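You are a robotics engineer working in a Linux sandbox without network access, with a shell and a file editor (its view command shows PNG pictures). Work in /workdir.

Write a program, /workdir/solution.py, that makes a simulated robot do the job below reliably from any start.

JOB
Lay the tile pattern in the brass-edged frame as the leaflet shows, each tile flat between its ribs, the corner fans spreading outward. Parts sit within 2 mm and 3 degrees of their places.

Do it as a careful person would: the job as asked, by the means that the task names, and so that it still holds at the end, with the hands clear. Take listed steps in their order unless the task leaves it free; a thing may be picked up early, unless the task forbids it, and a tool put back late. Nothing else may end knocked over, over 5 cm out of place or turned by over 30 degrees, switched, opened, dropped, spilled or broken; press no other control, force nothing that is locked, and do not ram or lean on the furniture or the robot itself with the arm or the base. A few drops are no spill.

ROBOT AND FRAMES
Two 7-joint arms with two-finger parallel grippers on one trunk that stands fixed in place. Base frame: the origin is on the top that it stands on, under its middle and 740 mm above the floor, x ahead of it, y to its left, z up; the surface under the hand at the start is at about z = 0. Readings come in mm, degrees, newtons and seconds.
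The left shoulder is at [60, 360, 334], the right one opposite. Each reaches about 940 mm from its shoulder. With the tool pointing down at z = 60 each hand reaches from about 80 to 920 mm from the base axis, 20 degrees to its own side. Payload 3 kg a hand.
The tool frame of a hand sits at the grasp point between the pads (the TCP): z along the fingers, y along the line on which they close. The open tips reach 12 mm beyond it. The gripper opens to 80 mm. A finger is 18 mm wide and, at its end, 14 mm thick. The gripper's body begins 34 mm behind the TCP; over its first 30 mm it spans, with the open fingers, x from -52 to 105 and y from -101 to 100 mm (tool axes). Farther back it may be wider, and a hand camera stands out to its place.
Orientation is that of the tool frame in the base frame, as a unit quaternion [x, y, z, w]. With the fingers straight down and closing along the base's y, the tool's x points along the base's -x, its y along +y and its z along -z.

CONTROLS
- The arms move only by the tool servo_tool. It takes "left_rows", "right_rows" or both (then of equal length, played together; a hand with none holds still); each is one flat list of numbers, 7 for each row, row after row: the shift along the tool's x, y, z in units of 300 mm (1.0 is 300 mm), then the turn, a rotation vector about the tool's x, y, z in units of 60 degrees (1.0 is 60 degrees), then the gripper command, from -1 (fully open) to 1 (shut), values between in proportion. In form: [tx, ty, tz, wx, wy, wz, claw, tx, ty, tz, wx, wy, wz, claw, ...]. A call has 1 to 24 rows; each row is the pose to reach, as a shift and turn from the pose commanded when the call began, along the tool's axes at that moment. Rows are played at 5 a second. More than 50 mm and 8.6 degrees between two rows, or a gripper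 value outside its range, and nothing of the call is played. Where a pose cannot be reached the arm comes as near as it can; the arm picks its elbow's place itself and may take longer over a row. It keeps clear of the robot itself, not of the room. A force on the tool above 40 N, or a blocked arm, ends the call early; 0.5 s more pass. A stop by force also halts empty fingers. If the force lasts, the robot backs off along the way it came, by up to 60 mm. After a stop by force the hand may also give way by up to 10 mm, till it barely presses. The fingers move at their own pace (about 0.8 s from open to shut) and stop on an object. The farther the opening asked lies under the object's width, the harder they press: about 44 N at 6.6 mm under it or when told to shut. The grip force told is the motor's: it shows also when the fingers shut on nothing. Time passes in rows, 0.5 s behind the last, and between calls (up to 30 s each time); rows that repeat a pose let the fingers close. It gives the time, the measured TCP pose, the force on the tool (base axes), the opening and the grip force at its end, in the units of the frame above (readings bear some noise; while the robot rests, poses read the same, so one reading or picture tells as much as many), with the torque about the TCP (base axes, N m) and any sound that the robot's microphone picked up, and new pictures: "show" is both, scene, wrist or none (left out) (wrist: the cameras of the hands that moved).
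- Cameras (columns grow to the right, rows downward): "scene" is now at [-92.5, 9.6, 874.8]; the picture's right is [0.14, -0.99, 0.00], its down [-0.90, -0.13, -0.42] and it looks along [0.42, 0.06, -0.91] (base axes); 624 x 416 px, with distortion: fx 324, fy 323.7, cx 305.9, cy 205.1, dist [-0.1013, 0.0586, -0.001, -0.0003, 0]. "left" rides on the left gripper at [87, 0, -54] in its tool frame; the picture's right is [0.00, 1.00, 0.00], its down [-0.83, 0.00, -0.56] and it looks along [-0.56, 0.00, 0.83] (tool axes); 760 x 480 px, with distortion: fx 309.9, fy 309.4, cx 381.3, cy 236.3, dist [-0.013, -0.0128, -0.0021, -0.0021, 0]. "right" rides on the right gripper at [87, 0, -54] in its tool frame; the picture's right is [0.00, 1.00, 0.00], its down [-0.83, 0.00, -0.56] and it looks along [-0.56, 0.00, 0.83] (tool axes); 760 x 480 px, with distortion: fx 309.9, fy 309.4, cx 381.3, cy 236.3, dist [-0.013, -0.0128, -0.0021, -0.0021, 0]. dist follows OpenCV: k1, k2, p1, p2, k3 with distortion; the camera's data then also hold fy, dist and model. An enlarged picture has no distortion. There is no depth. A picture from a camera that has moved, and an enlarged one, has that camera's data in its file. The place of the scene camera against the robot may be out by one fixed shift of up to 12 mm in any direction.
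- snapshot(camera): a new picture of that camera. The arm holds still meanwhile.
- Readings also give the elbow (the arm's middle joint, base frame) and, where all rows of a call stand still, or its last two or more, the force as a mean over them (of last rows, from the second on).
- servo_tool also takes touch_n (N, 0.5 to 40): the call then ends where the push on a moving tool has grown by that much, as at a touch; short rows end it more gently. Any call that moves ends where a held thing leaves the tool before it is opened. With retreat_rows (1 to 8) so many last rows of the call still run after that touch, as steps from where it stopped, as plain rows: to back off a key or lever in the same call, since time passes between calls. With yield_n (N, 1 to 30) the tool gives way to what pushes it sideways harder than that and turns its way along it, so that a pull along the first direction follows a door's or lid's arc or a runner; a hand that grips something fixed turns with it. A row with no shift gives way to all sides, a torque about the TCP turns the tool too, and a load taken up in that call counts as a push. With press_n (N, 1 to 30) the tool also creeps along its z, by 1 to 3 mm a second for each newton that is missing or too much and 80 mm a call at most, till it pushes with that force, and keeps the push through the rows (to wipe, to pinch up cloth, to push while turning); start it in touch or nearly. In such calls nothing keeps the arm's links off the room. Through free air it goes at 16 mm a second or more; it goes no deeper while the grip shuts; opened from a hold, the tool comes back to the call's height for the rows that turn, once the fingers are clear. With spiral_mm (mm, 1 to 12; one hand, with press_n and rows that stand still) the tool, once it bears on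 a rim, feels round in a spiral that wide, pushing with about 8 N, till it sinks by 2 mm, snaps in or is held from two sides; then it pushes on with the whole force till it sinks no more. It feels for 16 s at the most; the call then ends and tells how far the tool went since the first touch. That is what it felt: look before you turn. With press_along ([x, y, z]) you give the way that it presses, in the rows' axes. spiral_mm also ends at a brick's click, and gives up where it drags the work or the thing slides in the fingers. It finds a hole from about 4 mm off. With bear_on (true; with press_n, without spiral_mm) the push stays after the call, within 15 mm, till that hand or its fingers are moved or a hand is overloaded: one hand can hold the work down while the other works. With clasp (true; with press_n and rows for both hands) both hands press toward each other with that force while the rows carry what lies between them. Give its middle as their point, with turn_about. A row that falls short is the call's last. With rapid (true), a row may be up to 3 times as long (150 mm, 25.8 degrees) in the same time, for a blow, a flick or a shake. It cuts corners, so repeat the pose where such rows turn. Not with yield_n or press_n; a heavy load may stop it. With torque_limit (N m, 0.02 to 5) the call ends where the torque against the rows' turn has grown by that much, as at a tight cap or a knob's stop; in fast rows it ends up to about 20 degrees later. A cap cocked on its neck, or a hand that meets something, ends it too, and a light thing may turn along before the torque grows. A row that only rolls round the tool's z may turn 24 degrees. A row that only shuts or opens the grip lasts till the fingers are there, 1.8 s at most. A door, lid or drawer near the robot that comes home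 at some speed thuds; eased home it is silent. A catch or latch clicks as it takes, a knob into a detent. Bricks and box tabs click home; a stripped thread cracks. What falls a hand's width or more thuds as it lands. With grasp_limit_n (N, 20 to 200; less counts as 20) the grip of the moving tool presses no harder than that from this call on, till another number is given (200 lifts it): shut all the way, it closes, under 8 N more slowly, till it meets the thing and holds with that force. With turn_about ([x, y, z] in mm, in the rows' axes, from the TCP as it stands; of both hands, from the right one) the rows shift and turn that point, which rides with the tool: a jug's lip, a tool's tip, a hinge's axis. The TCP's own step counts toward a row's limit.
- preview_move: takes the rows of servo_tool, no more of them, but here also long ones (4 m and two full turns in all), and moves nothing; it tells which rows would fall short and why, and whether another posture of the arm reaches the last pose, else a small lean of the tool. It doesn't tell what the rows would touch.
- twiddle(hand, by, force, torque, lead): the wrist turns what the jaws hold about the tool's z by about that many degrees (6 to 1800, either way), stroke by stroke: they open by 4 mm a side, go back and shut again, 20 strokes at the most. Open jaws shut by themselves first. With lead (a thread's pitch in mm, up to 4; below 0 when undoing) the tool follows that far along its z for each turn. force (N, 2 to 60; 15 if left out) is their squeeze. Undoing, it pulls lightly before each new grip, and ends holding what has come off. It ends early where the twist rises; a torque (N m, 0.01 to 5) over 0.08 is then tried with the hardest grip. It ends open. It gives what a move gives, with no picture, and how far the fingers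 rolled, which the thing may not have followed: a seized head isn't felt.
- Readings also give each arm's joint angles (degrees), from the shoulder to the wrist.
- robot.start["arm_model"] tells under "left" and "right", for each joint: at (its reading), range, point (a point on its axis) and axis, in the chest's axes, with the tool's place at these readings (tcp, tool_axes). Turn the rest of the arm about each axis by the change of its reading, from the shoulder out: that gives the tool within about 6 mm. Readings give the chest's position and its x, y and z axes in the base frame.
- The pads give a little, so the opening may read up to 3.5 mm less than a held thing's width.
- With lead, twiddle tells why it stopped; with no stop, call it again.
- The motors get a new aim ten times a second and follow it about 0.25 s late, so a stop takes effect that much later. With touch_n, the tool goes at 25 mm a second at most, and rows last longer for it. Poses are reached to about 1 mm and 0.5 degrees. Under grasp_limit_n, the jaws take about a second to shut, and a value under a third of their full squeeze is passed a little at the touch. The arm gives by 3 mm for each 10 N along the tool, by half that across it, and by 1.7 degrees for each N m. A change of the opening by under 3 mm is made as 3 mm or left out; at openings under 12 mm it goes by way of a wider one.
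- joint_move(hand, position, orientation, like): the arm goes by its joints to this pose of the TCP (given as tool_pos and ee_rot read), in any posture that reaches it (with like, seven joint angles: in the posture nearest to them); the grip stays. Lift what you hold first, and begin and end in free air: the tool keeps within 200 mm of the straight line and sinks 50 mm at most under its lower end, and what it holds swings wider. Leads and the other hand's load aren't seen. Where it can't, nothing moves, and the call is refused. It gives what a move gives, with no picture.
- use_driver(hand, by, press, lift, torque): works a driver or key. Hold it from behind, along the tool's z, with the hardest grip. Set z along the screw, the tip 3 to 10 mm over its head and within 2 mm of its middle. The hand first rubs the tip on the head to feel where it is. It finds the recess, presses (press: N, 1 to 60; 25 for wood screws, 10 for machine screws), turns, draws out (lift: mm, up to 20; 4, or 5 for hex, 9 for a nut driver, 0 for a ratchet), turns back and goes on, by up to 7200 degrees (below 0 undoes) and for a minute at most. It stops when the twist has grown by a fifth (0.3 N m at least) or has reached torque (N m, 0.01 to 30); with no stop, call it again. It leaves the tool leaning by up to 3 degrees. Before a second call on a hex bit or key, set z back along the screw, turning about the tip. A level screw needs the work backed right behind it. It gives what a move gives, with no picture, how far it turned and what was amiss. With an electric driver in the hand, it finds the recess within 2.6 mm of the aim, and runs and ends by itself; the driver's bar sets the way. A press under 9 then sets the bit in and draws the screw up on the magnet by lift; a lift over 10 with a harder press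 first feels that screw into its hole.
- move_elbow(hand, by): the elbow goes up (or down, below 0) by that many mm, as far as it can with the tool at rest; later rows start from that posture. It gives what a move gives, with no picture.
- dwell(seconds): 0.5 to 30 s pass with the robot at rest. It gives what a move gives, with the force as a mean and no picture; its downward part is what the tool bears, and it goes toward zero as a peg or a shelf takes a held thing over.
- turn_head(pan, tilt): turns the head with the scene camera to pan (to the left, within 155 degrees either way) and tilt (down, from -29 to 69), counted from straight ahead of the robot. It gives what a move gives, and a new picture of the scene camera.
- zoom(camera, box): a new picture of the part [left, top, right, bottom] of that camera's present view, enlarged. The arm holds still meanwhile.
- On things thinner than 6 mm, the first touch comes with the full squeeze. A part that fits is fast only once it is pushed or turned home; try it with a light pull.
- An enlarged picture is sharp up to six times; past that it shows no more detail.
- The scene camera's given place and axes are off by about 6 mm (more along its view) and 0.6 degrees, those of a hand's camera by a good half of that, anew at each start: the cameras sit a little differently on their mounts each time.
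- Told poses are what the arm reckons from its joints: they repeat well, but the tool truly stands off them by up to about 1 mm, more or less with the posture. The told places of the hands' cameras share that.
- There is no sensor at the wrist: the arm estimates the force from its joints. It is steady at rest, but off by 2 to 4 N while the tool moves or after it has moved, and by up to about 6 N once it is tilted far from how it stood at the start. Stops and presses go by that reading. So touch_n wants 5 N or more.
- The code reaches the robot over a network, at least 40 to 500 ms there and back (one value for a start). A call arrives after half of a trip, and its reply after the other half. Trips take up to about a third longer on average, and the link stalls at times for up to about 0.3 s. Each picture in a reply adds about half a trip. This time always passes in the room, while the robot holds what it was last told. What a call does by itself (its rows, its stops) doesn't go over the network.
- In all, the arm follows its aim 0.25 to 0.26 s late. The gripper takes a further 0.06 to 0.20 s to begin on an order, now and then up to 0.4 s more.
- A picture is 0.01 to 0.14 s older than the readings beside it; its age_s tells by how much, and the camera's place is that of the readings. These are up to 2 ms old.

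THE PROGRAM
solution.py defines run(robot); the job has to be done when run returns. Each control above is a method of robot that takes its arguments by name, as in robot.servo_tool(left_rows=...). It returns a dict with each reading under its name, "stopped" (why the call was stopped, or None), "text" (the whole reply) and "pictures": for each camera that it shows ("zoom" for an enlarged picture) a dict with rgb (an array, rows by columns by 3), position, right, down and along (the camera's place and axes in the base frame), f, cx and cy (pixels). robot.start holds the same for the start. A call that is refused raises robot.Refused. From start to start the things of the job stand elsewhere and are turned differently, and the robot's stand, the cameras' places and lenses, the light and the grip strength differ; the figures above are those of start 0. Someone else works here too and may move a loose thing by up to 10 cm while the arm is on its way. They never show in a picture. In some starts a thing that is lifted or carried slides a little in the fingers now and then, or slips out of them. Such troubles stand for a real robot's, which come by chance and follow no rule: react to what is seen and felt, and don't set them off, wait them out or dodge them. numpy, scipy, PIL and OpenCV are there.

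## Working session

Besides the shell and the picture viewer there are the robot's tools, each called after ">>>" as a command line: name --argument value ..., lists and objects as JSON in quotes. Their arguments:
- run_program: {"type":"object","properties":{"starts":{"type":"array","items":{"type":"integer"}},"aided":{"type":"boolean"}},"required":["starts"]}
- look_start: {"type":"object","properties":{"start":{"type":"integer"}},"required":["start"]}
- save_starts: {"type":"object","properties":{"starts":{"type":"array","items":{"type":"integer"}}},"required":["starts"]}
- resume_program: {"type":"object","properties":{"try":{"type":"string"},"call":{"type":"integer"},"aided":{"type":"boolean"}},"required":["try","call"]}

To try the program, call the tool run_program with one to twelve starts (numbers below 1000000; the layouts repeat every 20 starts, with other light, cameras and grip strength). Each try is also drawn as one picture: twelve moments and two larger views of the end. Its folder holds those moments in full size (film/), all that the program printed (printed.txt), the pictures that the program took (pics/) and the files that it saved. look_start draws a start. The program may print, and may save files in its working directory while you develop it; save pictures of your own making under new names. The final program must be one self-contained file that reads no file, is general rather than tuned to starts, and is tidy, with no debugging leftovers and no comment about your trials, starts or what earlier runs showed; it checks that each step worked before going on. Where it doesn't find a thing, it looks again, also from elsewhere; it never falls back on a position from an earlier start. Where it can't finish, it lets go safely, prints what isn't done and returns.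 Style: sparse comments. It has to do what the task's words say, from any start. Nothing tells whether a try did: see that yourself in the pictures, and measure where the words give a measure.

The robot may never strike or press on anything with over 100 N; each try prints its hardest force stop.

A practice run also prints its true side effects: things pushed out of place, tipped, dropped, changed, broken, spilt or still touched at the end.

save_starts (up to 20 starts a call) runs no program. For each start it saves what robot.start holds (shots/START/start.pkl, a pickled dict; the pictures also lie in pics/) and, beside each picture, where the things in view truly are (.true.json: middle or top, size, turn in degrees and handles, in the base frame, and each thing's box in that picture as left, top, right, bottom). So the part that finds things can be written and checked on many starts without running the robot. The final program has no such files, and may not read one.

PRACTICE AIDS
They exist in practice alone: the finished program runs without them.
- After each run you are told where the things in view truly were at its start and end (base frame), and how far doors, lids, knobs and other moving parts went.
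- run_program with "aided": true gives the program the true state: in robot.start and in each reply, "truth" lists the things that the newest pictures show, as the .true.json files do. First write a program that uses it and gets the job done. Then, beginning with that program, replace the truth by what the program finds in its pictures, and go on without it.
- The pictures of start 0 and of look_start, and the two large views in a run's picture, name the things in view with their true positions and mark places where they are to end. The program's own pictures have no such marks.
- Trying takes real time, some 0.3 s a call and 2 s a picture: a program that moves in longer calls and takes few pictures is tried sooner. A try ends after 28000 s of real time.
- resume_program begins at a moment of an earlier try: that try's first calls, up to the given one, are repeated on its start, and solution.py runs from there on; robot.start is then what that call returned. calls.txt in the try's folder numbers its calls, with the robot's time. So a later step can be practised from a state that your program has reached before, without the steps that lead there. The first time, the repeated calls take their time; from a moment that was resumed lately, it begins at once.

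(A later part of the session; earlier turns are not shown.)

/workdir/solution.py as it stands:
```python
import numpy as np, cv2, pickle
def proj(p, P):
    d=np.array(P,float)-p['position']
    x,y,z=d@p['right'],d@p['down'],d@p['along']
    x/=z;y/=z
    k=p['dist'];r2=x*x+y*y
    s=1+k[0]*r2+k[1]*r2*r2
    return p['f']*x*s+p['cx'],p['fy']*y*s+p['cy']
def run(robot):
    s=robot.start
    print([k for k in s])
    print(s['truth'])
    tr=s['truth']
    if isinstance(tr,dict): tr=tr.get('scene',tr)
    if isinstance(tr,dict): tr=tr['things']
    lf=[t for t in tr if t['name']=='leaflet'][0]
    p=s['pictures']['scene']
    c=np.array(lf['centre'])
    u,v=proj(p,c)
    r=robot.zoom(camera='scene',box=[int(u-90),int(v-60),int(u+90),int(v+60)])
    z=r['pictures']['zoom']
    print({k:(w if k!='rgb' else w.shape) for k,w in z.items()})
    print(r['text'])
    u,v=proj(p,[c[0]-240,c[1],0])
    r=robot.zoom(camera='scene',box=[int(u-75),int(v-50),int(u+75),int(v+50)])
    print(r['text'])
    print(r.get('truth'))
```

>>> run_program --starts '[0,1,2,3]' --aided true

```text
start 0: the program ran to its end; ended at 1 s after 2 calls; force stops 0; side effects: none; picture: runs/003_start0/film.png
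truly, at the start (base frame, mm): flower tile middle [385.0, 229.0, 6.0], turned -138.0 degrees; oblong tile middle [199.0, 280.0, 6.0], turned -74.0 degrees; border tile middle [203.0, 367.0, 6.0], turned 7.0 degrees; corner tile middle [360.0, -139.0, 6.0], turned -79.0 degrees; oblong tile middle [123.0, -53.0, 6.0], turned -84.0 degrees; border tile middle [354.0, 428.0, 6.0], turned -58.0 degrees; corner tile middle [362.0, -200.0, 6.0], turned 38.0 degrees; oblong tile middle [282.0, -146.0, 6.0], turned -62.0 degrees; border tile middle [327.0, -277.0, 6.0], turned -7.0 degrees; corner tile middle [449.0, 379.0, 6.0], turned -102.0 degrees; oblong tile middle [292.0, 237.0, 6.0], turned -77.0 degrees; border tile middle [357.0, -358.0, 6.0], turned 14.0 degrees; corner tile middle [433.0, -223.0, 6.0], turned 81.0 degrees; leaflet middle [547.0, 42.0, 133.0], turned -90.0 degrees
truly, at the end (base frame, mm): flower tile middle [385.0, 229.0, 6.0], turned -138.0 degrees; oblong tile middle [199.0, 280.0, 6.0], turned -74.0 degrees; border tile middle [203.0, 367.0, 6.0], turned 7.0 degrees; corner tile middle [360.0, -139.0, 6.0], turned -79.0 degrees; oblong tile middle [123.0, -53.0, 6.0], turned -84.0 degrees; border tile middle [354.0, 428.0, 6.0], turned -58.0 degrees; corner tile middle [362.0, -200.0, 6.0], turned 38.0 degrees; oblong tile middle [282.0, -146.0, 6.0], turned -62.0 degrees; border tile middle [327.0, -277.0, 6.0], turned -7.0 degrees; corner tile middle [449.0, 379.0, 6.0], turned -102.0 degrees; oblong tile middle [292.0, 237.0, 6.0], turned -77.0 degrees; border tile middle [357.0, -358.0, 6.0], turned 14.0 degrees; corner tile middle [433.0, -223.0, 6.0], turned 81.0 degrees; leaflet middle [547.0, 42.0, 133.0], turned -90.0 degrees
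': [433.0, -223.0, 6.0], 'size': [28.0, 28.0, 12.0], 'yaw': 81.0, 'tilt': 0, 'foot_top_z': [0.0, 12.0]}, {'name': 'leaflet', 'centre': [547.0, 42.0, 133.0], 'size': [420.0, 193.0, 265.0], 'yaw': -90.0, 'tilt': 0, 'foot_top_z': [0.0, 265.0]}]
{'position': array([-92.5,   9.6, 874.8]), 'right': array([ 0.1405, -0.9901,  0.    ]), 'down': array([-0.8973, -0.1274, -0.4226]), 'along': array([ 0.4184,  0.0594, -0.9063]), 'f': 1079.8, 'cx': 245.7, 'cy': 517.7, 'age_s': 0.123, 'rgb': (414, 624, 3)}
3.33 times; it has an f, cx and cy of its own
4.10 times; it has an f, cx and cy of its own
[{'name': 'flower tile', 'centre': [385.0, 229.0, 6.0], 'size': [40.0, 40.0, 12.0], 'yaw': -138.0, 'tilt': 0, 'foot_top_z': [0.0, 12.0]}, {'name': 'oblong tile', 'centre': [199.0, 280.0, 6.0], 'size': [84.0, 40.0, 12.0], 'yaw': -74.0, 'tilt': 0, 'foot_top_z': [0.0, 12.0]}, {'name': 'border tile', 'centre': [203.0, 367.0, 6.0], 'size': [128.0, 28.0, 12.0], 'yaw': 7.0, 'tilt': 0, 'foot_top_z': [0.0, 12.0]}, {'name': 'corner tile', 'centre': [360.0, -139.0, 6.0], 'size': [28.0, 28.0, 12.0], 'yaw': -79.0, 'tilt': 0, 'foot_top_z': [0.0, 12.0]}, {'name': 'oblong tile', 'centre': [123.0, -53.0, 6.0], 'size': [84.0, 40.0, 12.0], 'yaw': -84.0, 'tilt': 0, 'foot_top_z': [0.0, 12.0]}, {'name': 'border tile', 'centre': [354.0, 428.0, 6.0], 'size': [128.0, 28.0, 12.0], 'yaw': -58.0, 'tilt': 0, 'foot_top_z': [0.0, 12.0]}, {'name': 'corner tile', 'centre': [362.0, -200.0, 6.0], 'size': [28.0, 28.0, 12.0], 'yaw': 38.0, 'tilt': 0, 'foot_top_z': [0.0, 12.0]}, {'name': 'oblong tile', 'centre': [282.0, -146.0, 6.0], 'size': [84.0, 40.0, 12.0], 'yaw': -62.0, 'tilt': 0, 'foot_top_z': [0.0, 12.0]}, {'name': 'border tile', 'centre': [327.0, -277.0, 6.0], 'size': [128.0, 28.0, 12.0], 'yaw': -7.0, 'tilt': 0, 'foot_top_z':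 [0.0, 12.0]}, {'name': 'corner tile', 'centre': [449.0, 379.0, 6.0], 'size': [28.0, 28.0, 12.0], 'yaw': -102.0, 'tilt': 0, 'foot_top_z': [0.0, 12.0]}, {'name': 'oblong tile', 'centre': [292.0, 237.0, 6.0], 'size': [84.0, 40.0, 12.0], 'yaw': -77.0, 'tilt': 0, 'foot_top_z': [0.0, 12.0]}, {'name': 'border tile', 'centre': [357.0, -358.0, 6.0], 'size': [128.0, 28.0, 12.0], 'yaw': 14.0, 'tilt': 0, 'foot_top_z': [0.0, 12.0]}, {'name': 'corner tile', 'centre': [433.0, -223.0, 6.0], 'size': [28.0, 28.0, 12.0], 'yaw': 81.0, 'tilt': 0, 'foot_top_z': [0.0, 12.0]}, {'name': 'leaflet', 'centre': [547.0, 42.0, 133.0], 'size': [420.0, 193.0, 265.0], 'yaw': -90.0, 'tilt': 0, 'foot_top_z': [0.0, 265.0]}]

start 1: the program ran to its end; ended at 1 s after 2 calls; force stops 0; side effects: none; picture: runs/003_start1/film.png
truly, at the start (base frame, mm): flower tile middle [413.0, 344.0, 6.0], turned -122.0 degrees; oblong tile middle [180.0, 363.0, 6.0], turned -59.0 degrees; border tile middle [318.0, 486.0, 6.0], turned 12.0 degrees; corner tile middle [342.0, -53.0, 6.0], turned -156.0 degrees; oblong tile middle [131.0, 31.0, 6.0], turned 118.0 degrees; border tile middle [389.0, 579.0, 6.0], turned 28.0 degrees; corner tile middle [451.0, -118.0, 6.0], turned -4.0 degrees; oblong tile middle [238.0, -45.0, 6.0], turned -115.0 degrees; border tile middle [235.0, -182.0, 6.0], turned -6.0 degrees; corner tile middle [485.0, 460.0, 6.0], turned -120.0 degrees; oblong tile middle [307.0, 400.0, 6.0], turned 161.0 degrees; border tile middle [322.0, -261.0, 6.0], turned -9.0 degrees; corner tile middle [315.0, -107.0, 6.0], turned 72.0 degrees; leaflet middle [554.0, 150.0, 133.0], turned -90.0 degrees
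truly, at the end (base frame, mm): flower tile middle [413.0, 344.0, 6.0], turned -122.0 degrees; oblong tile middle [180.0, 363.0, 6.0], turned -59.0 degrees; border tile middle [318.0, 486.0, 6.0], turned 12.0 degrees; corner tile middle [342.0, -53.0, 6.0], turned -156.0 degrees; oblong tile middle [131.0, 31.0, 6.0], turned 118.0 degrees; border tile middle [389.0, 579.0, 6.0], turned 28.0 degrees; corner tile middle [451.0, -118.0, 6.0], turned -4.0 degrees; oblong tile middle [238.0, -45.0, 6.0], turned -115.0 degrees; border tile middle [235.0, -182.0, 6.0], turned -6.0 degrees; corner tile middle [485.0, 460.0, 6.0], turned -120.0 degrees; oblong tile middle [307.0, 400.0, 6.0], turned 161.0 degrees; border tile middle [322.0, -261.0, 6.0], turned -9.0 degrees; corner tile middle [315.0, -107.0, 6.0], turned 72.0 degrees; leaflet middle [554.0, 150.0, 133.0], turned -90.0 degrees
': [315.0, -107.0, 6.0], 'size': [28.0, 28.0, 12.0], 'yaw': 72.0, 'tilt': 0, 'foot_top_z': [0.0, 12.0]}, {'name': 'leaflet', 'centre': [554.0, 150.0, 133.0], 'size': [420.0, 193.0, 265.0], 'yaw': -90.0, 'tilt': 0, 'foot_top_z': [0.0, 265.0]}]
{'position': array([-93.5,  17.8, 875.3]), 'right': array([ 0.2581, -0.9661,  0.    ]), 'down': array([-0.8727, -0.2332, -0.429 ]), 'along': array([ 0.4144,  0.1107, -0.9033]), 'f': 844.0, 'cx': 276.6, 'cy': 460.6, 'age_s': 0.041, 'rgb': (414, 624, 3)}
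3.32 times; it has an f, cx and cy of its own
4.08 times; it has an f, cx and cy of its own
[{'name': 'flower tile', 'centre': [413.0, 344.0, 6.0], 'size': [40.0, 40.0, 12.0], 'yaw': -122.0, 'tilt': 0, 'foot_top_z': [0.0, 12.0]}, {'name': 'oblong tile', 'centre': [180.0, 363.0, 6.0], 'size': [84.0, 40.0, 12.0], 'yaw': -59.0, 'tilt': 0, 'foot_top_z': [0.0, 12.0]}, {'name': 'border tile', 'centre': [318.0, 486.0, 6.0], 'size': [128.0, 28.0, 12.0], 'yaw': 12.0, 'tilt': 0, 'foot_top_z': [0.0, 12.0]}, {'name': 'corner tile', 'centre': [342.0, -53.0, 6.0], 'size': [28.0, 28.0, 12.0], 'yaw': -156.0, 'tilt': 0, 'foot_top_z': [0.0, 12.0]}, {'name': 'oblong tile', 'centre': [131.0, 31.0, 6.0], 'size': [84.0, 40.0, 12.0], 'yaw': 118.0, 'tilt': 0, 'foot_top_z': [0.0, 12.0]}, {'name': 'border tile', 'centre': [389.0, 579.0, 6.0], 'size': [128.0, 28.0, 12.0], 'yaw': 28.0, 'tilt': 0, 'foot_top_z': [0.0, 12.0]}, {'name': 'corner tile', 'centre': [451.0, -118.0, 6.0], 'size': [28.0, 28.0, 12.0], 'yaw': -4.0, 'tilt': 0, 'foot_top_z': [0.0, 12.0]}, {'name': 'oblong tile', 'centre': [238.0, -45.0, 6.0], 'size': [84.0, 40.0, 12.0], 'yaw': -115.0, 'tilt': 0, 'foot_top_z': [0.0, 12.0]}, {'name': 'border tile', 'centre': [235.0, -182.0, 6.0], 'size': [128.0, 28.0, 12.0], 'yaw': -6.0, 'tilt': 0, 'foot_top_z': [0.0, 12.0]}, {'name': 'corner tile', 'centre': [485.0, 460.0, 6.0], 'size': [28.0, 28.0, 12.0], 'yaw': -120.0, 'tilt': 0, 'foot_top_z': [0.0, 12.0]}, {'name': 'oblong tile', 'centre': [307.0, 400.0, 6.0], 'size': [84.0, 40.0, 12.0], 'yaw': 161.0, 'tilt': 0, 'foot_top_z': [0.0, 12.0]}, {'name': 'border tile', 'centre': [322.0, -261.0, 6.0], 'size': [128.0, 28.0, 12.0], 'yaw': -9.0, 'tilt': 0, 'foot_top_z': [0.0, 12.0]}, {'name': 'corner tile', 'centre': [315.0, -107.0, 6.0], 'size': [28.0,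 28.0, 12.0], 'yaw': 72.0, 'tilt': 0, 'foot_top_z': [0.0, 12.0]}, {'name': 'leaflet', 'centre': [554.0, 150.0, 133.0], 'size': [420.0, 193.0, 265.0], 'yaw': -90.0, 'tilt': 0, 'foot_top_z': [0.0, 265.0]}]

start 2: the program ran to its end; ended at 0 s after 2 calls; force stops 0; side effects: none; picture: runs/003_start2/film.png
truly, at the start (base frame, mm): flower tile middle [431.0, 372.0, 6.0], turned -116.0 degrees; oblong tile middle [246.0, 368.0, 6.0], turned -111.0 degrees; border tile middle [394.0, 454.0, 6.0], turned -3.0 degrees; corner tile middle [492.0, -24.0, 6.0], turned -59.0 degrees; oblong tile middle [364.0, -58.0, 6.0], turned -94.0 degrees; border tile middle [318.0, 566.0, 6.0], turned 29.0 degrees; corner tile middle [546.0, -102.0, 6.0], turned 35.0 degrees; oblong tile middle [429.0, -57.0, 6.0], turned -91.0 degrees; border tile middle [402.0, -169.0, 6.0], turned -10.0 degrees; corner tile middle [544.0, 449.0, 6.0], turned 179.0 degrees; oblong tile middle [342.0, 358.0, 6.0], turned -110.0 degrees; border tile middle [390.0, -252.0, 6.0], turned 19.0 degrees; corner tile middle [525.0, -153.0, 6.0], turned -89.0 degrees; leaflet middle [654.0, 150.0, 133.0], turned -90.0 degrees
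truly, at the end (base frame, mm): flower tile middle [431.0, 372.0, 6.0], turned -116.0 degrees; oblong tile middle [246.0, 368.0, 6.0], turned -111.0 degrees; border tile middle [394.0, 454.0, 6.0], turned -3.0 degrees; corner tile middle [492.0, -24.0, 6.0], turned -59.0 degrees; oblong tile middle [364.0, -58.0, 6.0], turned -94.0 degrees; border tile middle [318.0, 566.0, 6.0], turned 29.0 degrees; corner tile middle [546.0, -102.0, 6.0], turned 35.0 degrees; oblong tile middle [429.0, -57.0, 6.0], turned -91.0 degrees; border tile middle [402.0, -169.0, 6.0], turned -10.0 degrees; corner tile middle [544.0, 449.0, 6.0], turned 179.0 degrees; oblong tile middle [342.0, 358.0, 6.0], turned -110.0 degrees; border tile middle [390.0, -252.0, 6.0], turned 19.0 degrees; corner tile middle [525.0, -153.0, 6.0], turned -89.0 degrees; leaflet middle [654.0, 150.0, 133.0], turned -90.0 degrees
[525.0, -153.0, 6.0], 'size': [28.0, 28.0, 12.0], 'yaw': -89.0, 'tilt': 0, 'foot_top_z': [0.0, 12.0]}, {'name': 'leaflet', 'centre': [654.0, 150.0, 133.0], 'size': [420.0, 193.0, 265.0], 'yaw': -90.0, 'tilt': 0, 'foot_top_z': [0.0, 265.0]}]
{'position': array([-84.5,  16.4, 882.7]), 'right': array([ 0.2112, -0.9774,  0.    ]), 'down': array([-0.836 , -0.1806, -0.5181]), 'along': array([ 0.5064,  0.1094, -0.8553]), 'f': 889.2, 'cx': 290.5, 'cy': 430.9, 'age_s': 0.082, 'rgb': (414, 624, 3)}
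3.34 times; it has an f, cx and cy of its own
4.08 times; it has an f, cx and cy of its own
[{'name': 'flower tile', 'centre': [431.0, 372.0, 6.0], 'size': [40.0, 40.0, 12.0], 'yaw': -116.0, 'tilt': 0, 'foot_top_z': [0.0, 12.0]}, {'name': 'oblong tile', 'centre': [246.0, 368.0, 6.0], 'size': [84.0, 40.0, 12.0], 'yaw': -111.0, 'tilt': 0, 'foot_top_z': [0.0, 12.0]}, {'name': 'border tile', 'centre': [394.0, 454.0, 6.0], 'size': [128.0, 28.0, 12.0], 'yaw': -3.0, 'tilt': 0, 'foot_top_z': [0.0, 12.0]}, {'name': 'corner tile', 'centre': [492.0, -24.0, 6.0], 'size': [28.0, 28.0, 12.0], 'yaw': -59.0, 'tilt': 0, 'foot_top_z': [0.0, 12.0]}, {'name': 'oblong tile', 'centre': [364.0, -58.0, 6.0], 'size': [84.0, 40.0, 12.0], 'yaw': -94.0, 'tilt': 0, 'foot_top_z': [0.0, 12.0]}, {'name': 'border tile', 'centre': [318.0, 566.0, 6.0], 'size': [128.0, 28.0, 12.0], 'yaw': 29.0, 'tilt': 0, 'foot_top_z': [0.0, 12.0]}, {'name': 'corner tile', 'centre': [546.0, -102.0, 6.0], 'size': [28.0, 28.0, 12.0], 'yaw': 35.0, 'tilt': 0, 'foot_top_z': [0.0, 12.0]}, {'name': 'oblong tile', 'centre': [429.0, -57.0, 6.0], 'size': [84.0, 40.0, 12.0], 'yaw': -91.0, 'tilt': 0, 'foot_top_z': [0.0, 12.0]}, {'name': 'border tile', 'centre': [402.0, -169.0, 6.0], 'size': [128.0, 28.0, 12.0], 'yaw': -10.0, 'tilt': 0, 'foot_top_z': [0.0, 12.0]}, {'name': 'corner tile', 'centre': [544.0, 449.0, 6.0], 'size': [28.0, 28.0, 12.0], 'yaw': 179.0, 'tilt': 0, 'foot_top_z': [0.0, 12.0]}, {'name': 'oblong tile', 'centre': [342.0, 358.0, 6.0], 'size': [84.0, 40.0, 12.0], 'yaw': -110.0, 'tilt': 0, 'foot_top_z': [0.0, 12.0]}, {'name': 'border tile', 'centre': [390.0, -252.0, 6.0], 'size': [128.0, 28.0, 12.0], 'yaw': 19.0, 'tilt': 0, 'foot_top_z': [0.0, 12.0]}, {'name': 'corner tile', 'centre': [525.0, -153.0, 6.0], 'size': [28.0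, 28.0, 12.0], 'yaw': -89.0, 'tilt': 0, 'foot_top_z': [0.0, 12.0]}, {'name': 'leaflet', 'centre': [654.0, 150.0, 133.0], 'size': [420.0, 193.0, 265.0], 'yaw': -90.0, 'tilt': 0, 'foot_top_z': [0.0, 265.0]}]

start 3: the program ran to its end; ended at 0 s after 2 calls; force stops 0; side effects: none; picture: runs/003_start3/film.png
truly, at the start (base frame, mm): flower tile middle [473.0, 253.0, 6.0], turned -91.0 degrees; oblong tile middle [294.0, 182.0, 6.0], turned -70.0 degrees; border tile middle [358.0, 307.0, 6.0], turned 12.0 degrees; corner tile middle [511.0, -173.0, 6.0], turned -74.0 degrees; oblong tile middle [304.0, -196.0, 6.0], turned -149.0 degrees; border tile middle [314.0, 375.0, 6.0], turned -174.0 degrees; corner tile middle [517.0, -285.0, 6.0], turned -13.0 degrees; oblong tile middle [410.0, -254.0, 6.0], turned -106.0 degrees; border tile middle [317.0, -353.0, 6.0], turned 1.0 degrees; corner tile middle [619.0, 275.0, 6.0], turned -109.0 degrees; oblong tile middle [413.0, 208.0, 6.0], turned -93.0 degrees; border tile middle [399.0, -403.0, 6.0], turned 1.0 degrees; corner tile middle [597.0, -294.0, 6.0], turned 67.0 degrees; leaflet middle [654.0, 0.0, 133.0], turned -90.0 degrees
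truly, at the end (base frame, mm): flower tile middle [473.0, 253.0, 6.0], turned -91.0 degrees; oblong tile middle [294.0, 182.0, 6.0], turned -70.0 degrees; border tile middle [358.0, 307.0, 6.0], turned 12.0 degrees; corner tile middle [511.0, -173.0, 6.0], turned -74.0 degrees; oblong tile middle [304.0, -196.0, 6.0], turned -149.0 degrees; border tile middle [314.0, 375.0, 6.0], turned -174.0 degrees; corner tile middle [517.0, -285.0, 6.0], turned -13.0 degrees; oblong tile middle [410.0, -254.0, 6.0], turned -106.0 degrees; border tile middle [317.0, -353.0, 6.0], turned 1.0 degrees; corner tile middle [619.0, 275.0, 6.0], turned -109.0 degrees; oblong tile middle [413.0, 208.0, 6.0], turned -93.0 degrees; border tile middle [399.0, -403.0, 6.0], turned 1.0 degrees; corner tile middle [597.0, -294.0, 6.0], turned 67.0 degrees; leaflet middle [654.0, 0.0, 133.0], turned -90.0 degrees
e': [597.0, -294.0, 6.0], 'size': [28.0, 28.0, 12.0], 'yaw': 67.0, 'tilt': 0, 'foot_top_z': [0.0, 12.0]}, {'name': 'leaflet', 'centre': [654.0, 0.0, 133.0], 'size': [420.0, 193.0, 265.0], 'yaw': -90.0, 'tilt': 0, 'foot_top_z': [0.0, 265.0]}]
{'position': array([-86.9,  -8.6, 879.4]), 'right': array([-0.1177, -0.9931,  0.    ]), 'down': array([-0.8713,  0.1033, -0.4798]), 'along': array([ 0.4765, -0.0565, -0.8774]), 'f': 908.6, 'cx': 401.5, 'cy': 473.9, 'age_s': 0.03, 'rgb': (414, 624, 3)}
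3.32 times; it has an f, cx and cy of its own
4.08 times; it has an f, cx and cy of its own
[{'name': 'flower tile', 'centre': [473.0, 253.0, 6.0], 'size': [40.0, 40.0, 12.0], 'yaw': -91.0, 'tilt': 0, 'foot_top_z': [0.0, 12.0]}, {'name': 'oblong tile', 'centre': [294.0, 182.0, 6.0], 'size': [84.0, 40.0, 12.0], 'yaw': -70.0, 'tilt': 0, 'foot_top_z': [0.0, 12.0]}, {'name': 'border tile', 'centre': [358.0, 307.0, 6.0], 'size': [128.0, 28.0, 12.0], 'yaw': 12.0, 'tilt': 0, 'foot_top_z': [0.0, 12.0]}, {'name': 'corner tile', 'centre': [511.0, -173.0, 6.0], 'size': [28.0, 28.0, 12.0], 'yaw': -74.0, 'tilt': 0, 'foot_top_z': [0.0, 12.0]}, {'name': 'oblong tile', 'centre': [304.0, -196.0, 6.0], 'size': [84.0, 40.0, 12.0], 'yaw': -149.0, 'tilt': 0, 'foot_top_z': [0.0, 12.0]}, {'name': 'border tile', 'centre': [314.0, 375.0, 6.0], 'size': [128.0, 28.0, 12.0], 'yaw': -174.0, 'tilt': 0, 'foot_top_z': [0.0, 12.0]}, {'name': 'corner tile', 'centre': [517.0, -285.0, 6.0], 'size': [28.0, 28.0, 12.0], 'yaw': -13.0, 'tilt': 0, 'foot_top_z': [0.0, 12.0]}, {'name': 'oblong tile', 'centre': [410.0, -254.0, 6.0], 'size': [84.0, 40.0, 12.0], 'yaw': -106.0, 'tilt': 0, 'foot_top_z': [0.0, 12.0]}, {'name': 'border tile', 'centre': [317.0, -353.0, 6.0], 'size': [128.0, 28.0, 12.0], 'yaw': 1.0, 'tilt': 0, 'foot_top_z': [0.0, 12.0]}, {'name': 'corner tile', 'centre': [619.0, 275.0, 6.0], 'size': [28.0, 28.0, 12.0], 'yaw': -109.0, 'tilt': 0, 'foot_top_z': [0.0, 12.0]}, {'name': 'oblong tile', 'centre': [413.0, 208.0, 6.0], 'size': [84.0, 40.0, 12.0], 'yaw': -93.0, 'tilt': 0, 'foot_top_z': [0.0, 12.0]}, {'name': 'border tile', 'centre': [399.0, -403.0, 6.0], 'size': [128.0, 28.0, 12.0], 'yaw': 1.0, 'tilt': 0, 'foot_top_z': [0.0, 12.0]}, {'name': 'corner tile', 'centre': [597.0, -294.0, 6.0], 'size': [28.0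, 28.0, 12.0], 'yaw': 67.0, 'tilt': 0, 'foot_top_z': [0.0, 12.0]}, {'name': 'leaflet', 'centre': [654.0, 0.0, 133.0], 'size': [420.0, 193.0, 265.0], 'yaw': -90.0, 'tilt': 0, 'foot_top_z': [0.0, 265.0]}]
```

```bash
cd /workdir; ls runs/003_start0 runs/003_start0/*/; cat runs/003_start0/calls.txt; python3 -c "
import cv2,glob,numpy as np
rows=[]
for s in range(4):
    f=sorted(glob.glob(f'runs/003_start{s}/pics/*zoom*.png'))
    rows.append(np.hstack([cv2.resize(cv2.imread(x),(624,416)) for x in f]))
cv2.imwrite('dev/a.png',np.vstack(rows))
"
```

```text
runs/003_start0:
calls.txt
film
film.png
pics
printed.txt
solution.py

runs/003_start0/film/:
00_0s.png
01_0s.png
02_0s.png
03_0s.png
04_0s.png
05_0s.png
06_1s.png
07_1s.png
08_1s.png
09_1s.png
10_1s.png
11_1s.png

runs/003_start0/pics/:
000_left.json
000_left.png
000_right.json
000_right.png
000_scene.json
000_scene.png
001_zoom.json
001_zoom.png
002_zoom.json
002_zoom.png
1 0.2 s zoom
2 0.6 s zoom
```

View /workdir/dev/a.png

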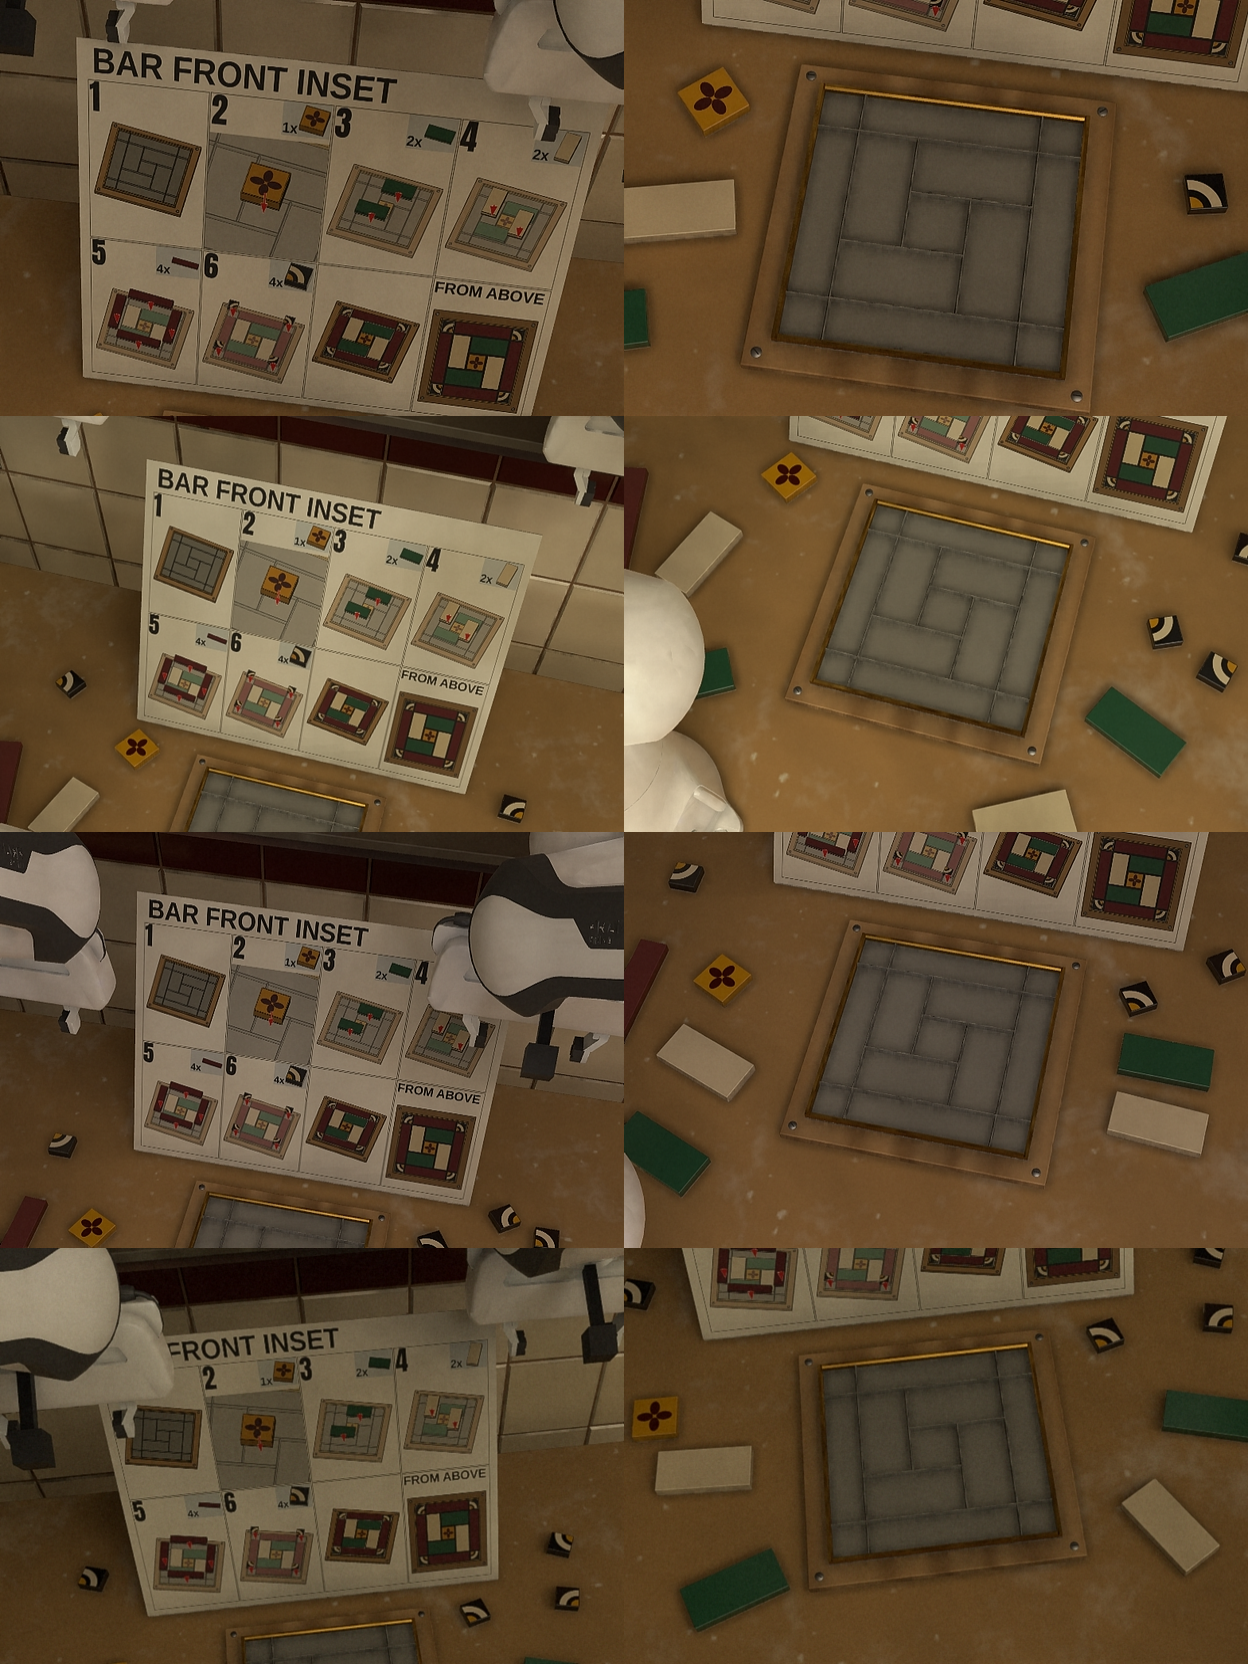

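View /workdir/runs/003_start0/film.png

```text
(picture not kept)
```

```bash
cd /workdir; cat > dev/mini.py <<'EOF'
import numpy as np, cv2, pickle
from scipy.spatial.transform import Rotation as Ro
def down(yaw,tilt=0):
    return Ro.from_euler('z',yaw,degrees=True).as_matrix()@np.diag([-1.,1,-1])@Ro.from_euler('y',tilt,degrees=True).as_matrix()
class B:
    def __init__(s,robot):
        s.r=robot; s.st=dict(robot.start); s.g={'left':-1,'right':-1}; s.log=[]
    def pose(s,h):
        return np.array(s.st[h+'_tool_pos'],float),Ro.from_quat(s.st[h+'_ee_rot']).as_matrix()
    def mv(s,h,p,R,gap=None,step=40,hold=1,**kw):
        p0,R0=s.pose(h)
        if gap is not None: s.g[h]=1-gap/40
        d=R0.T@(np.array(p,float)-p0); w=Ro.from_matrix(R0.T@R).as_rotvec(degrees=True)
        n=int(max(1,np.ceil(np.linalg.norm(d)/step),np.ceil(np.linalg.norm(w)/8)))
        rows=[]
        for i in list(range(1,n+1))+[n]*hold:
            rows+=list(d*i/n/300)+list(w*i/n/60)+[s.g[h]]
        r=s.r.servo_tool(**{h+'_rows':[float(x) for x in rows]},**kw)
        s.st.update(r)
        p1,R1=s.pose(h)
        print(h,'to',np.round(p,1),'err',np.round(p1-p,2),np.round(Ro.from_matrix(R1@R.T).as_rotvec(degrees=True),2),'F',r[h+'_force'],'gap',r[h+'_finger_gap'],r[h+'_grip_force'],'q',r[h+'_joint angles'],r['stopped'])
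        return r
    def keep(s,tag,h,r,cam=None):
        p=r['pictures'][cam or h]
        s.log.append(dict(tag=tag,hand=h,pic=p,st={k:v for k,v in s.st.items() if k not in('pictures','text')}))
    def snap(s,tag,h):
        r=s.r.snapshot(camera=h); s.keep(tag,h,r); return r
    def zoom(s,tag,h,box):
        r=s.r.zoom(camera=h,box=box); s.keep(tag,h,r,'zoom'); return r
    def save(s):
        pickle.dump(s.log,open('log.pkl','wb'))
EOF
cat dev/mini.py > solution.py; cat >> solution.py <<'EOF'
def run(robot):
    b=B(robot)
    b.mv('left',[450,380,330],down(0))
    b.mv('right',[450,-200,300],down(0))
    b.mv('right',[420,0,200],down(0,0)); b.snap('a','right')
    r=b.mv('right',[400,0,120],down(0,0)); print(r['text']); r=b.snap('b','right'); print(r['text'], list(r))
    b.mv('right',[460,0,160],down(0,30)); b.snap('c','right')
    b.mv('right',[350,0,40],down(0,0)); b.snap('d','right')
    b.zoom('d1','right',[200,100,560,330])
    b.zoom('d2','right',[170,310,360,430])
    b.mv('right',[350,0,40],down(0,0),gap=28,hold=4); b.snap('e','right')
    b.zoom('e1','right',[286,300,476,420])
    b.mv('right',[460,-150,60],down(0,0)); b.snap('f','right')
    b.mv('right',[400,-110,40],down(90,0)); b.snap('g','right')
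    b.mv('right',[300,-60,40],down(90,-20)); b.snap('h','right')
    b.zoom('h1','right',[286,200,476,320])
    print(robot.preview_move(right_rows=[0,2.0,0,0,0,0,-1]))
    b.save()
EOF
```

```text
(no output)
```

>>> run_program --starts '[3]'

```text
start 3: the program ran to its end; ended at 20 s after 23 calls; force stops 0; side effects: none; picture: runs/004_start3/film.png
truly, at the start (base frame, mm): flower tile middle [473.0, 253.0, 6.0], turned -91.0 degrees; oblong tile middle [294.0, 182.0, 6.0], turned -70.0 degrees; border tile middle [358.0, 307.0, 6.0], turned 12.0 degrees; corner tile middle [511.0, -173.0, 6.0], turned -74.0 degrees; oblong tile middle [304.0, -196.0, 6.0], turned -149.0 degrees; border tile middle [314.0, 375.0, 6.0], turned -174.0 degrees; corner tile middle [517.0, -285.0, 6.0], turned -13.0 degrees; oblong tile middle [410.0, -254.0, 6.0], turned -106.0 degrees; border tile middle [317.0, -353.0, 6.0], turned 1.0 degrees; corner tile middle [619.0, 275.0, 6.0], turned -109.0 degrees; oblong tile middle [413.0, 208.0, 6.0], turned -93.0 degrees; border tile middle [399.0, -403.0, 6.0], turned 1.0 degrees; corner tile middle [597.0, -294.0, 6.0], turned 67.0 degrees; leaflet middle [654.0, 0.0, 133.0], turned -90.0 degrees
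truly, at the end (base frame, mm): flower tile middle [473.0, 253.0, 6.0], turned -91.0 degrees; oblong tile middle [294.0, 182.0, 6.0], turned -70.0 degrees; border tile middle [358.0, 307.0, 6.0], turned 12.0 degrees; corner tile middle [511.0, -173.0, 6.0], turned -74.0 degrees; border tile middle [314.0, 375.0, 6.0], turned -174.0 degrees; corner tile middle [517.0, -285.0, 6.0], turned -13.0 degrees; oblong tile middle [410.0, -254.0, 6.0], turned -106.0 degrees; border tile middle [317.0, -353.0, 6.0], turned 1.0 degrees; corner tile middle [619.0, 275.0, 6.0], turned -109.0 degrees; oblong tile middle [413.0, 208.0, 6.0], turned -93.0 degrees; border tile middle [399.0, -403.0, 6.0], turned 1.0 degrees; corner tile middle [597.0, -294.0, 6.0], turned 67.0 degrees; leaflet middle [654.0, 0.0, 133.0], turned -90.0 degrees
.4  0.3] [ 0.   -0.11  0.  ] F [-0.3, -0.1, 0.8] gap 80.0 0.1 q [10.3, -20.2, 11.6, 144.7, 4.8, 55.1, 18.5] None
right to [420   0 200] err [ 0.4 -0.1 -0.7] [0.   0.   0.11] F [-2.3, -0.4, 1.0] gap 80.0 0.1 q [18.7, 5.1, 26.2, 134.5, -3.5, 41.0, 47.4] None
right to [400   0 120] err [-0.5  0.   0.6] [0.   0.   0.11] F [-1.7, -0.2, 0.7] gap 80.0 0.0 q [21.5, 13.9, 24.0, 138.4, -11.6, 29.3, 54.9] None
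time: 7.1
left_tool_pos: [449.7, 380.1, 330.0]
left_ee_rot: [0.0, 1.0, 0.0, 0.001]
left_force: [-0.5, 0.9, -1.3]
left_torque: [-0.12, -0.14, 0.07]
left_finger_gap: 80.0
left_grip_force: 0.1
left_joint angles: [4.0, -27.8, -6.5, 146.9, -3.5, 60.7, 0.0]
left_elbow: [-13.9, 375.1, 652.0]
right_tool_pos: [399.5, 0.0, 120.6]
right_ee_rot: [-0.001, 1.0, 0.0, 0.0]
right_force: [-1.7, -0.2, 0.7]
right_torque: [0.06, -0.27, -0.12]
right_finger_gap: 80.0
right_grip_force: 0.0
right_joint angles: [21.5, 13.9, 24.0, 138.4, -11.6, 29.3, 54.9]
right_elbow: [187.1, -273.9, 623.0]
right joints allow a turn about the tool's z of: [70.0, -300.0]
chest position: [0.0, -0.0, 334.0]
chest axes: [[1.0, 0.0, 0.0], [0.0, 1.0, 0.0], [0.0, 0.0, 1.0]]
head pan, tilt: [-6.8, 61.3]
taken ['stopped', 'text', 'taken', 'pictures']
right to [460   0 160] err [ 0.2 -0.1 -0.2] [-0.17 -0.09 -0.19] F [-1.0, 0.5, -0.6] gap 80.0 0.0 q [11.5, 27.4, 27.2, 109.8, 6.3, 69.6, 35.4] None
right to [350   0  40] err [0.1 0.2 0.7] [ 0.34  0.11 -0.34] F [-1.4, 0.2, 0.7] gap 80.0 0.0 q [34.2, 22.7, 13.5, 142.5, -18.2, 16.0, 64.6] None
right to [350   0  40] err [ 0.2  0.3 -0.5] [-0.34  0.23  0.23] F [-1.8, 0.1, 1.0] gap 27.8 0.0 q [34.5, 23.0, 13.4, 142.1, -18.5, 16.7, 64.5] None
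right to [ 460 -150   60] err [-0.2 -0.5 -0.5] [0.23 0.11 0.34] F [-1.5, 1.2, -0.1] gap 27.8 0.0 q [11.3, 18.2, 13.8, 145.5, -13.7, 17.3, 37.3] None
right to [ 400 -110   40] err [0.  0.7 0.1] [-0.   -0.16 -0.32] F [-0.5, -0.8, 0.0] gap 27.8 0.1 q [1.8, 22.0, 26.9, 147.9, -39.4, 15.6, -24.3] None
right to [300 -60  40] err [ 0.5  0.1 -0.4] [-0.05 -0.09  0.07] F [-1.8, 1.5, 1.0] gap 27.8 0.1 q [21.2, 23.5, 12.5, 160.0, -40.9, -18.2, -17.3] None
{'stopped': None, 'text': 'right hand would fall short: row 1 (row 1: joint 4, 6 at its end (1 is at the shoulder); short by 467.0 mm and 0.0 degrees; another posture of the arm reaches the last pose)', 'right hand would fall short': 'row 1 (row 1: joint 4, 6 at its end (1 is at the shoulder); short by 467.0 mm and 0.0 degrees; another posture of the arm reaches the last pose)', 'pictures': {}}
```

```bash
cd /workdir; ls runs/004_start3 runs/004_start3/pics | tr '\n' ' '; cat > dev/mont.py <<'EOF'
import sys,cv2,numpy as np
out=sys.argv[1]; cols=int(sys.argv[2]); w=int(sys.argv[3]); fs=sys.argv[4:]
ims=[]
for f in fs:
    im=cv2.imread(f); h=int(w*480/760); s=min(w/im.shape[1],h/im.shape[0])
    im=cv2.resize(im,None,fx=s,fy=s,interpolation=cv2.INTER_AREA)
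    m=im.mean(); im=np.clip(255*(im/255.)**0.7,0,255).astype(np.uint8)
    c=np.zeros((h,w,3),np.uint8); c[:im.shape[0],:im.shape[1]]=im[:h,:w]
    cv2.putText(c,f.split('/')[-1][:-4],(4,16),0,0.5,(0,255,255),1); ims.append(c)
while len(ims)%cols: ims.append(ims[0]*0)
cv2.imwrite(out,np.vstack([np.hstack(ims[i:i+cols]) for i in range(0,len(ims),cols)]))
EOF
python3 dev/mont.py dev/a.png 2 760 $(ls runs/004_start3/pics/*.png | grep -v 000_ | head -6);python3 dev/mont.py dev/b.png 2 760 $(ls runs/004_start3/pics/*.png | grep -v 000_ | tail -6)
```

```text
runs/004_start3: calls.txt film film.png log.pkl pics printed.txt solution.py  runs/004_start3/pics: 000_left.json 000_left.png 000_right.json 000_right.png 000_scene.json 000_scene.png 005_right.json 005_right.png 007_right.json 007_right.png 009_right.json 009_right.png 012_right.json 012_right.png 013_zoom.json 013_zoom.png 014_zoom.json 014_zoom.png 016_right.json 016_right.png 017_zoom.json 017_zoom.png 019_right.json 019_right.png 022_right.json 022_right.png 024_right.json 024_right.png 025_zoom.json 025_zoom.png 
```

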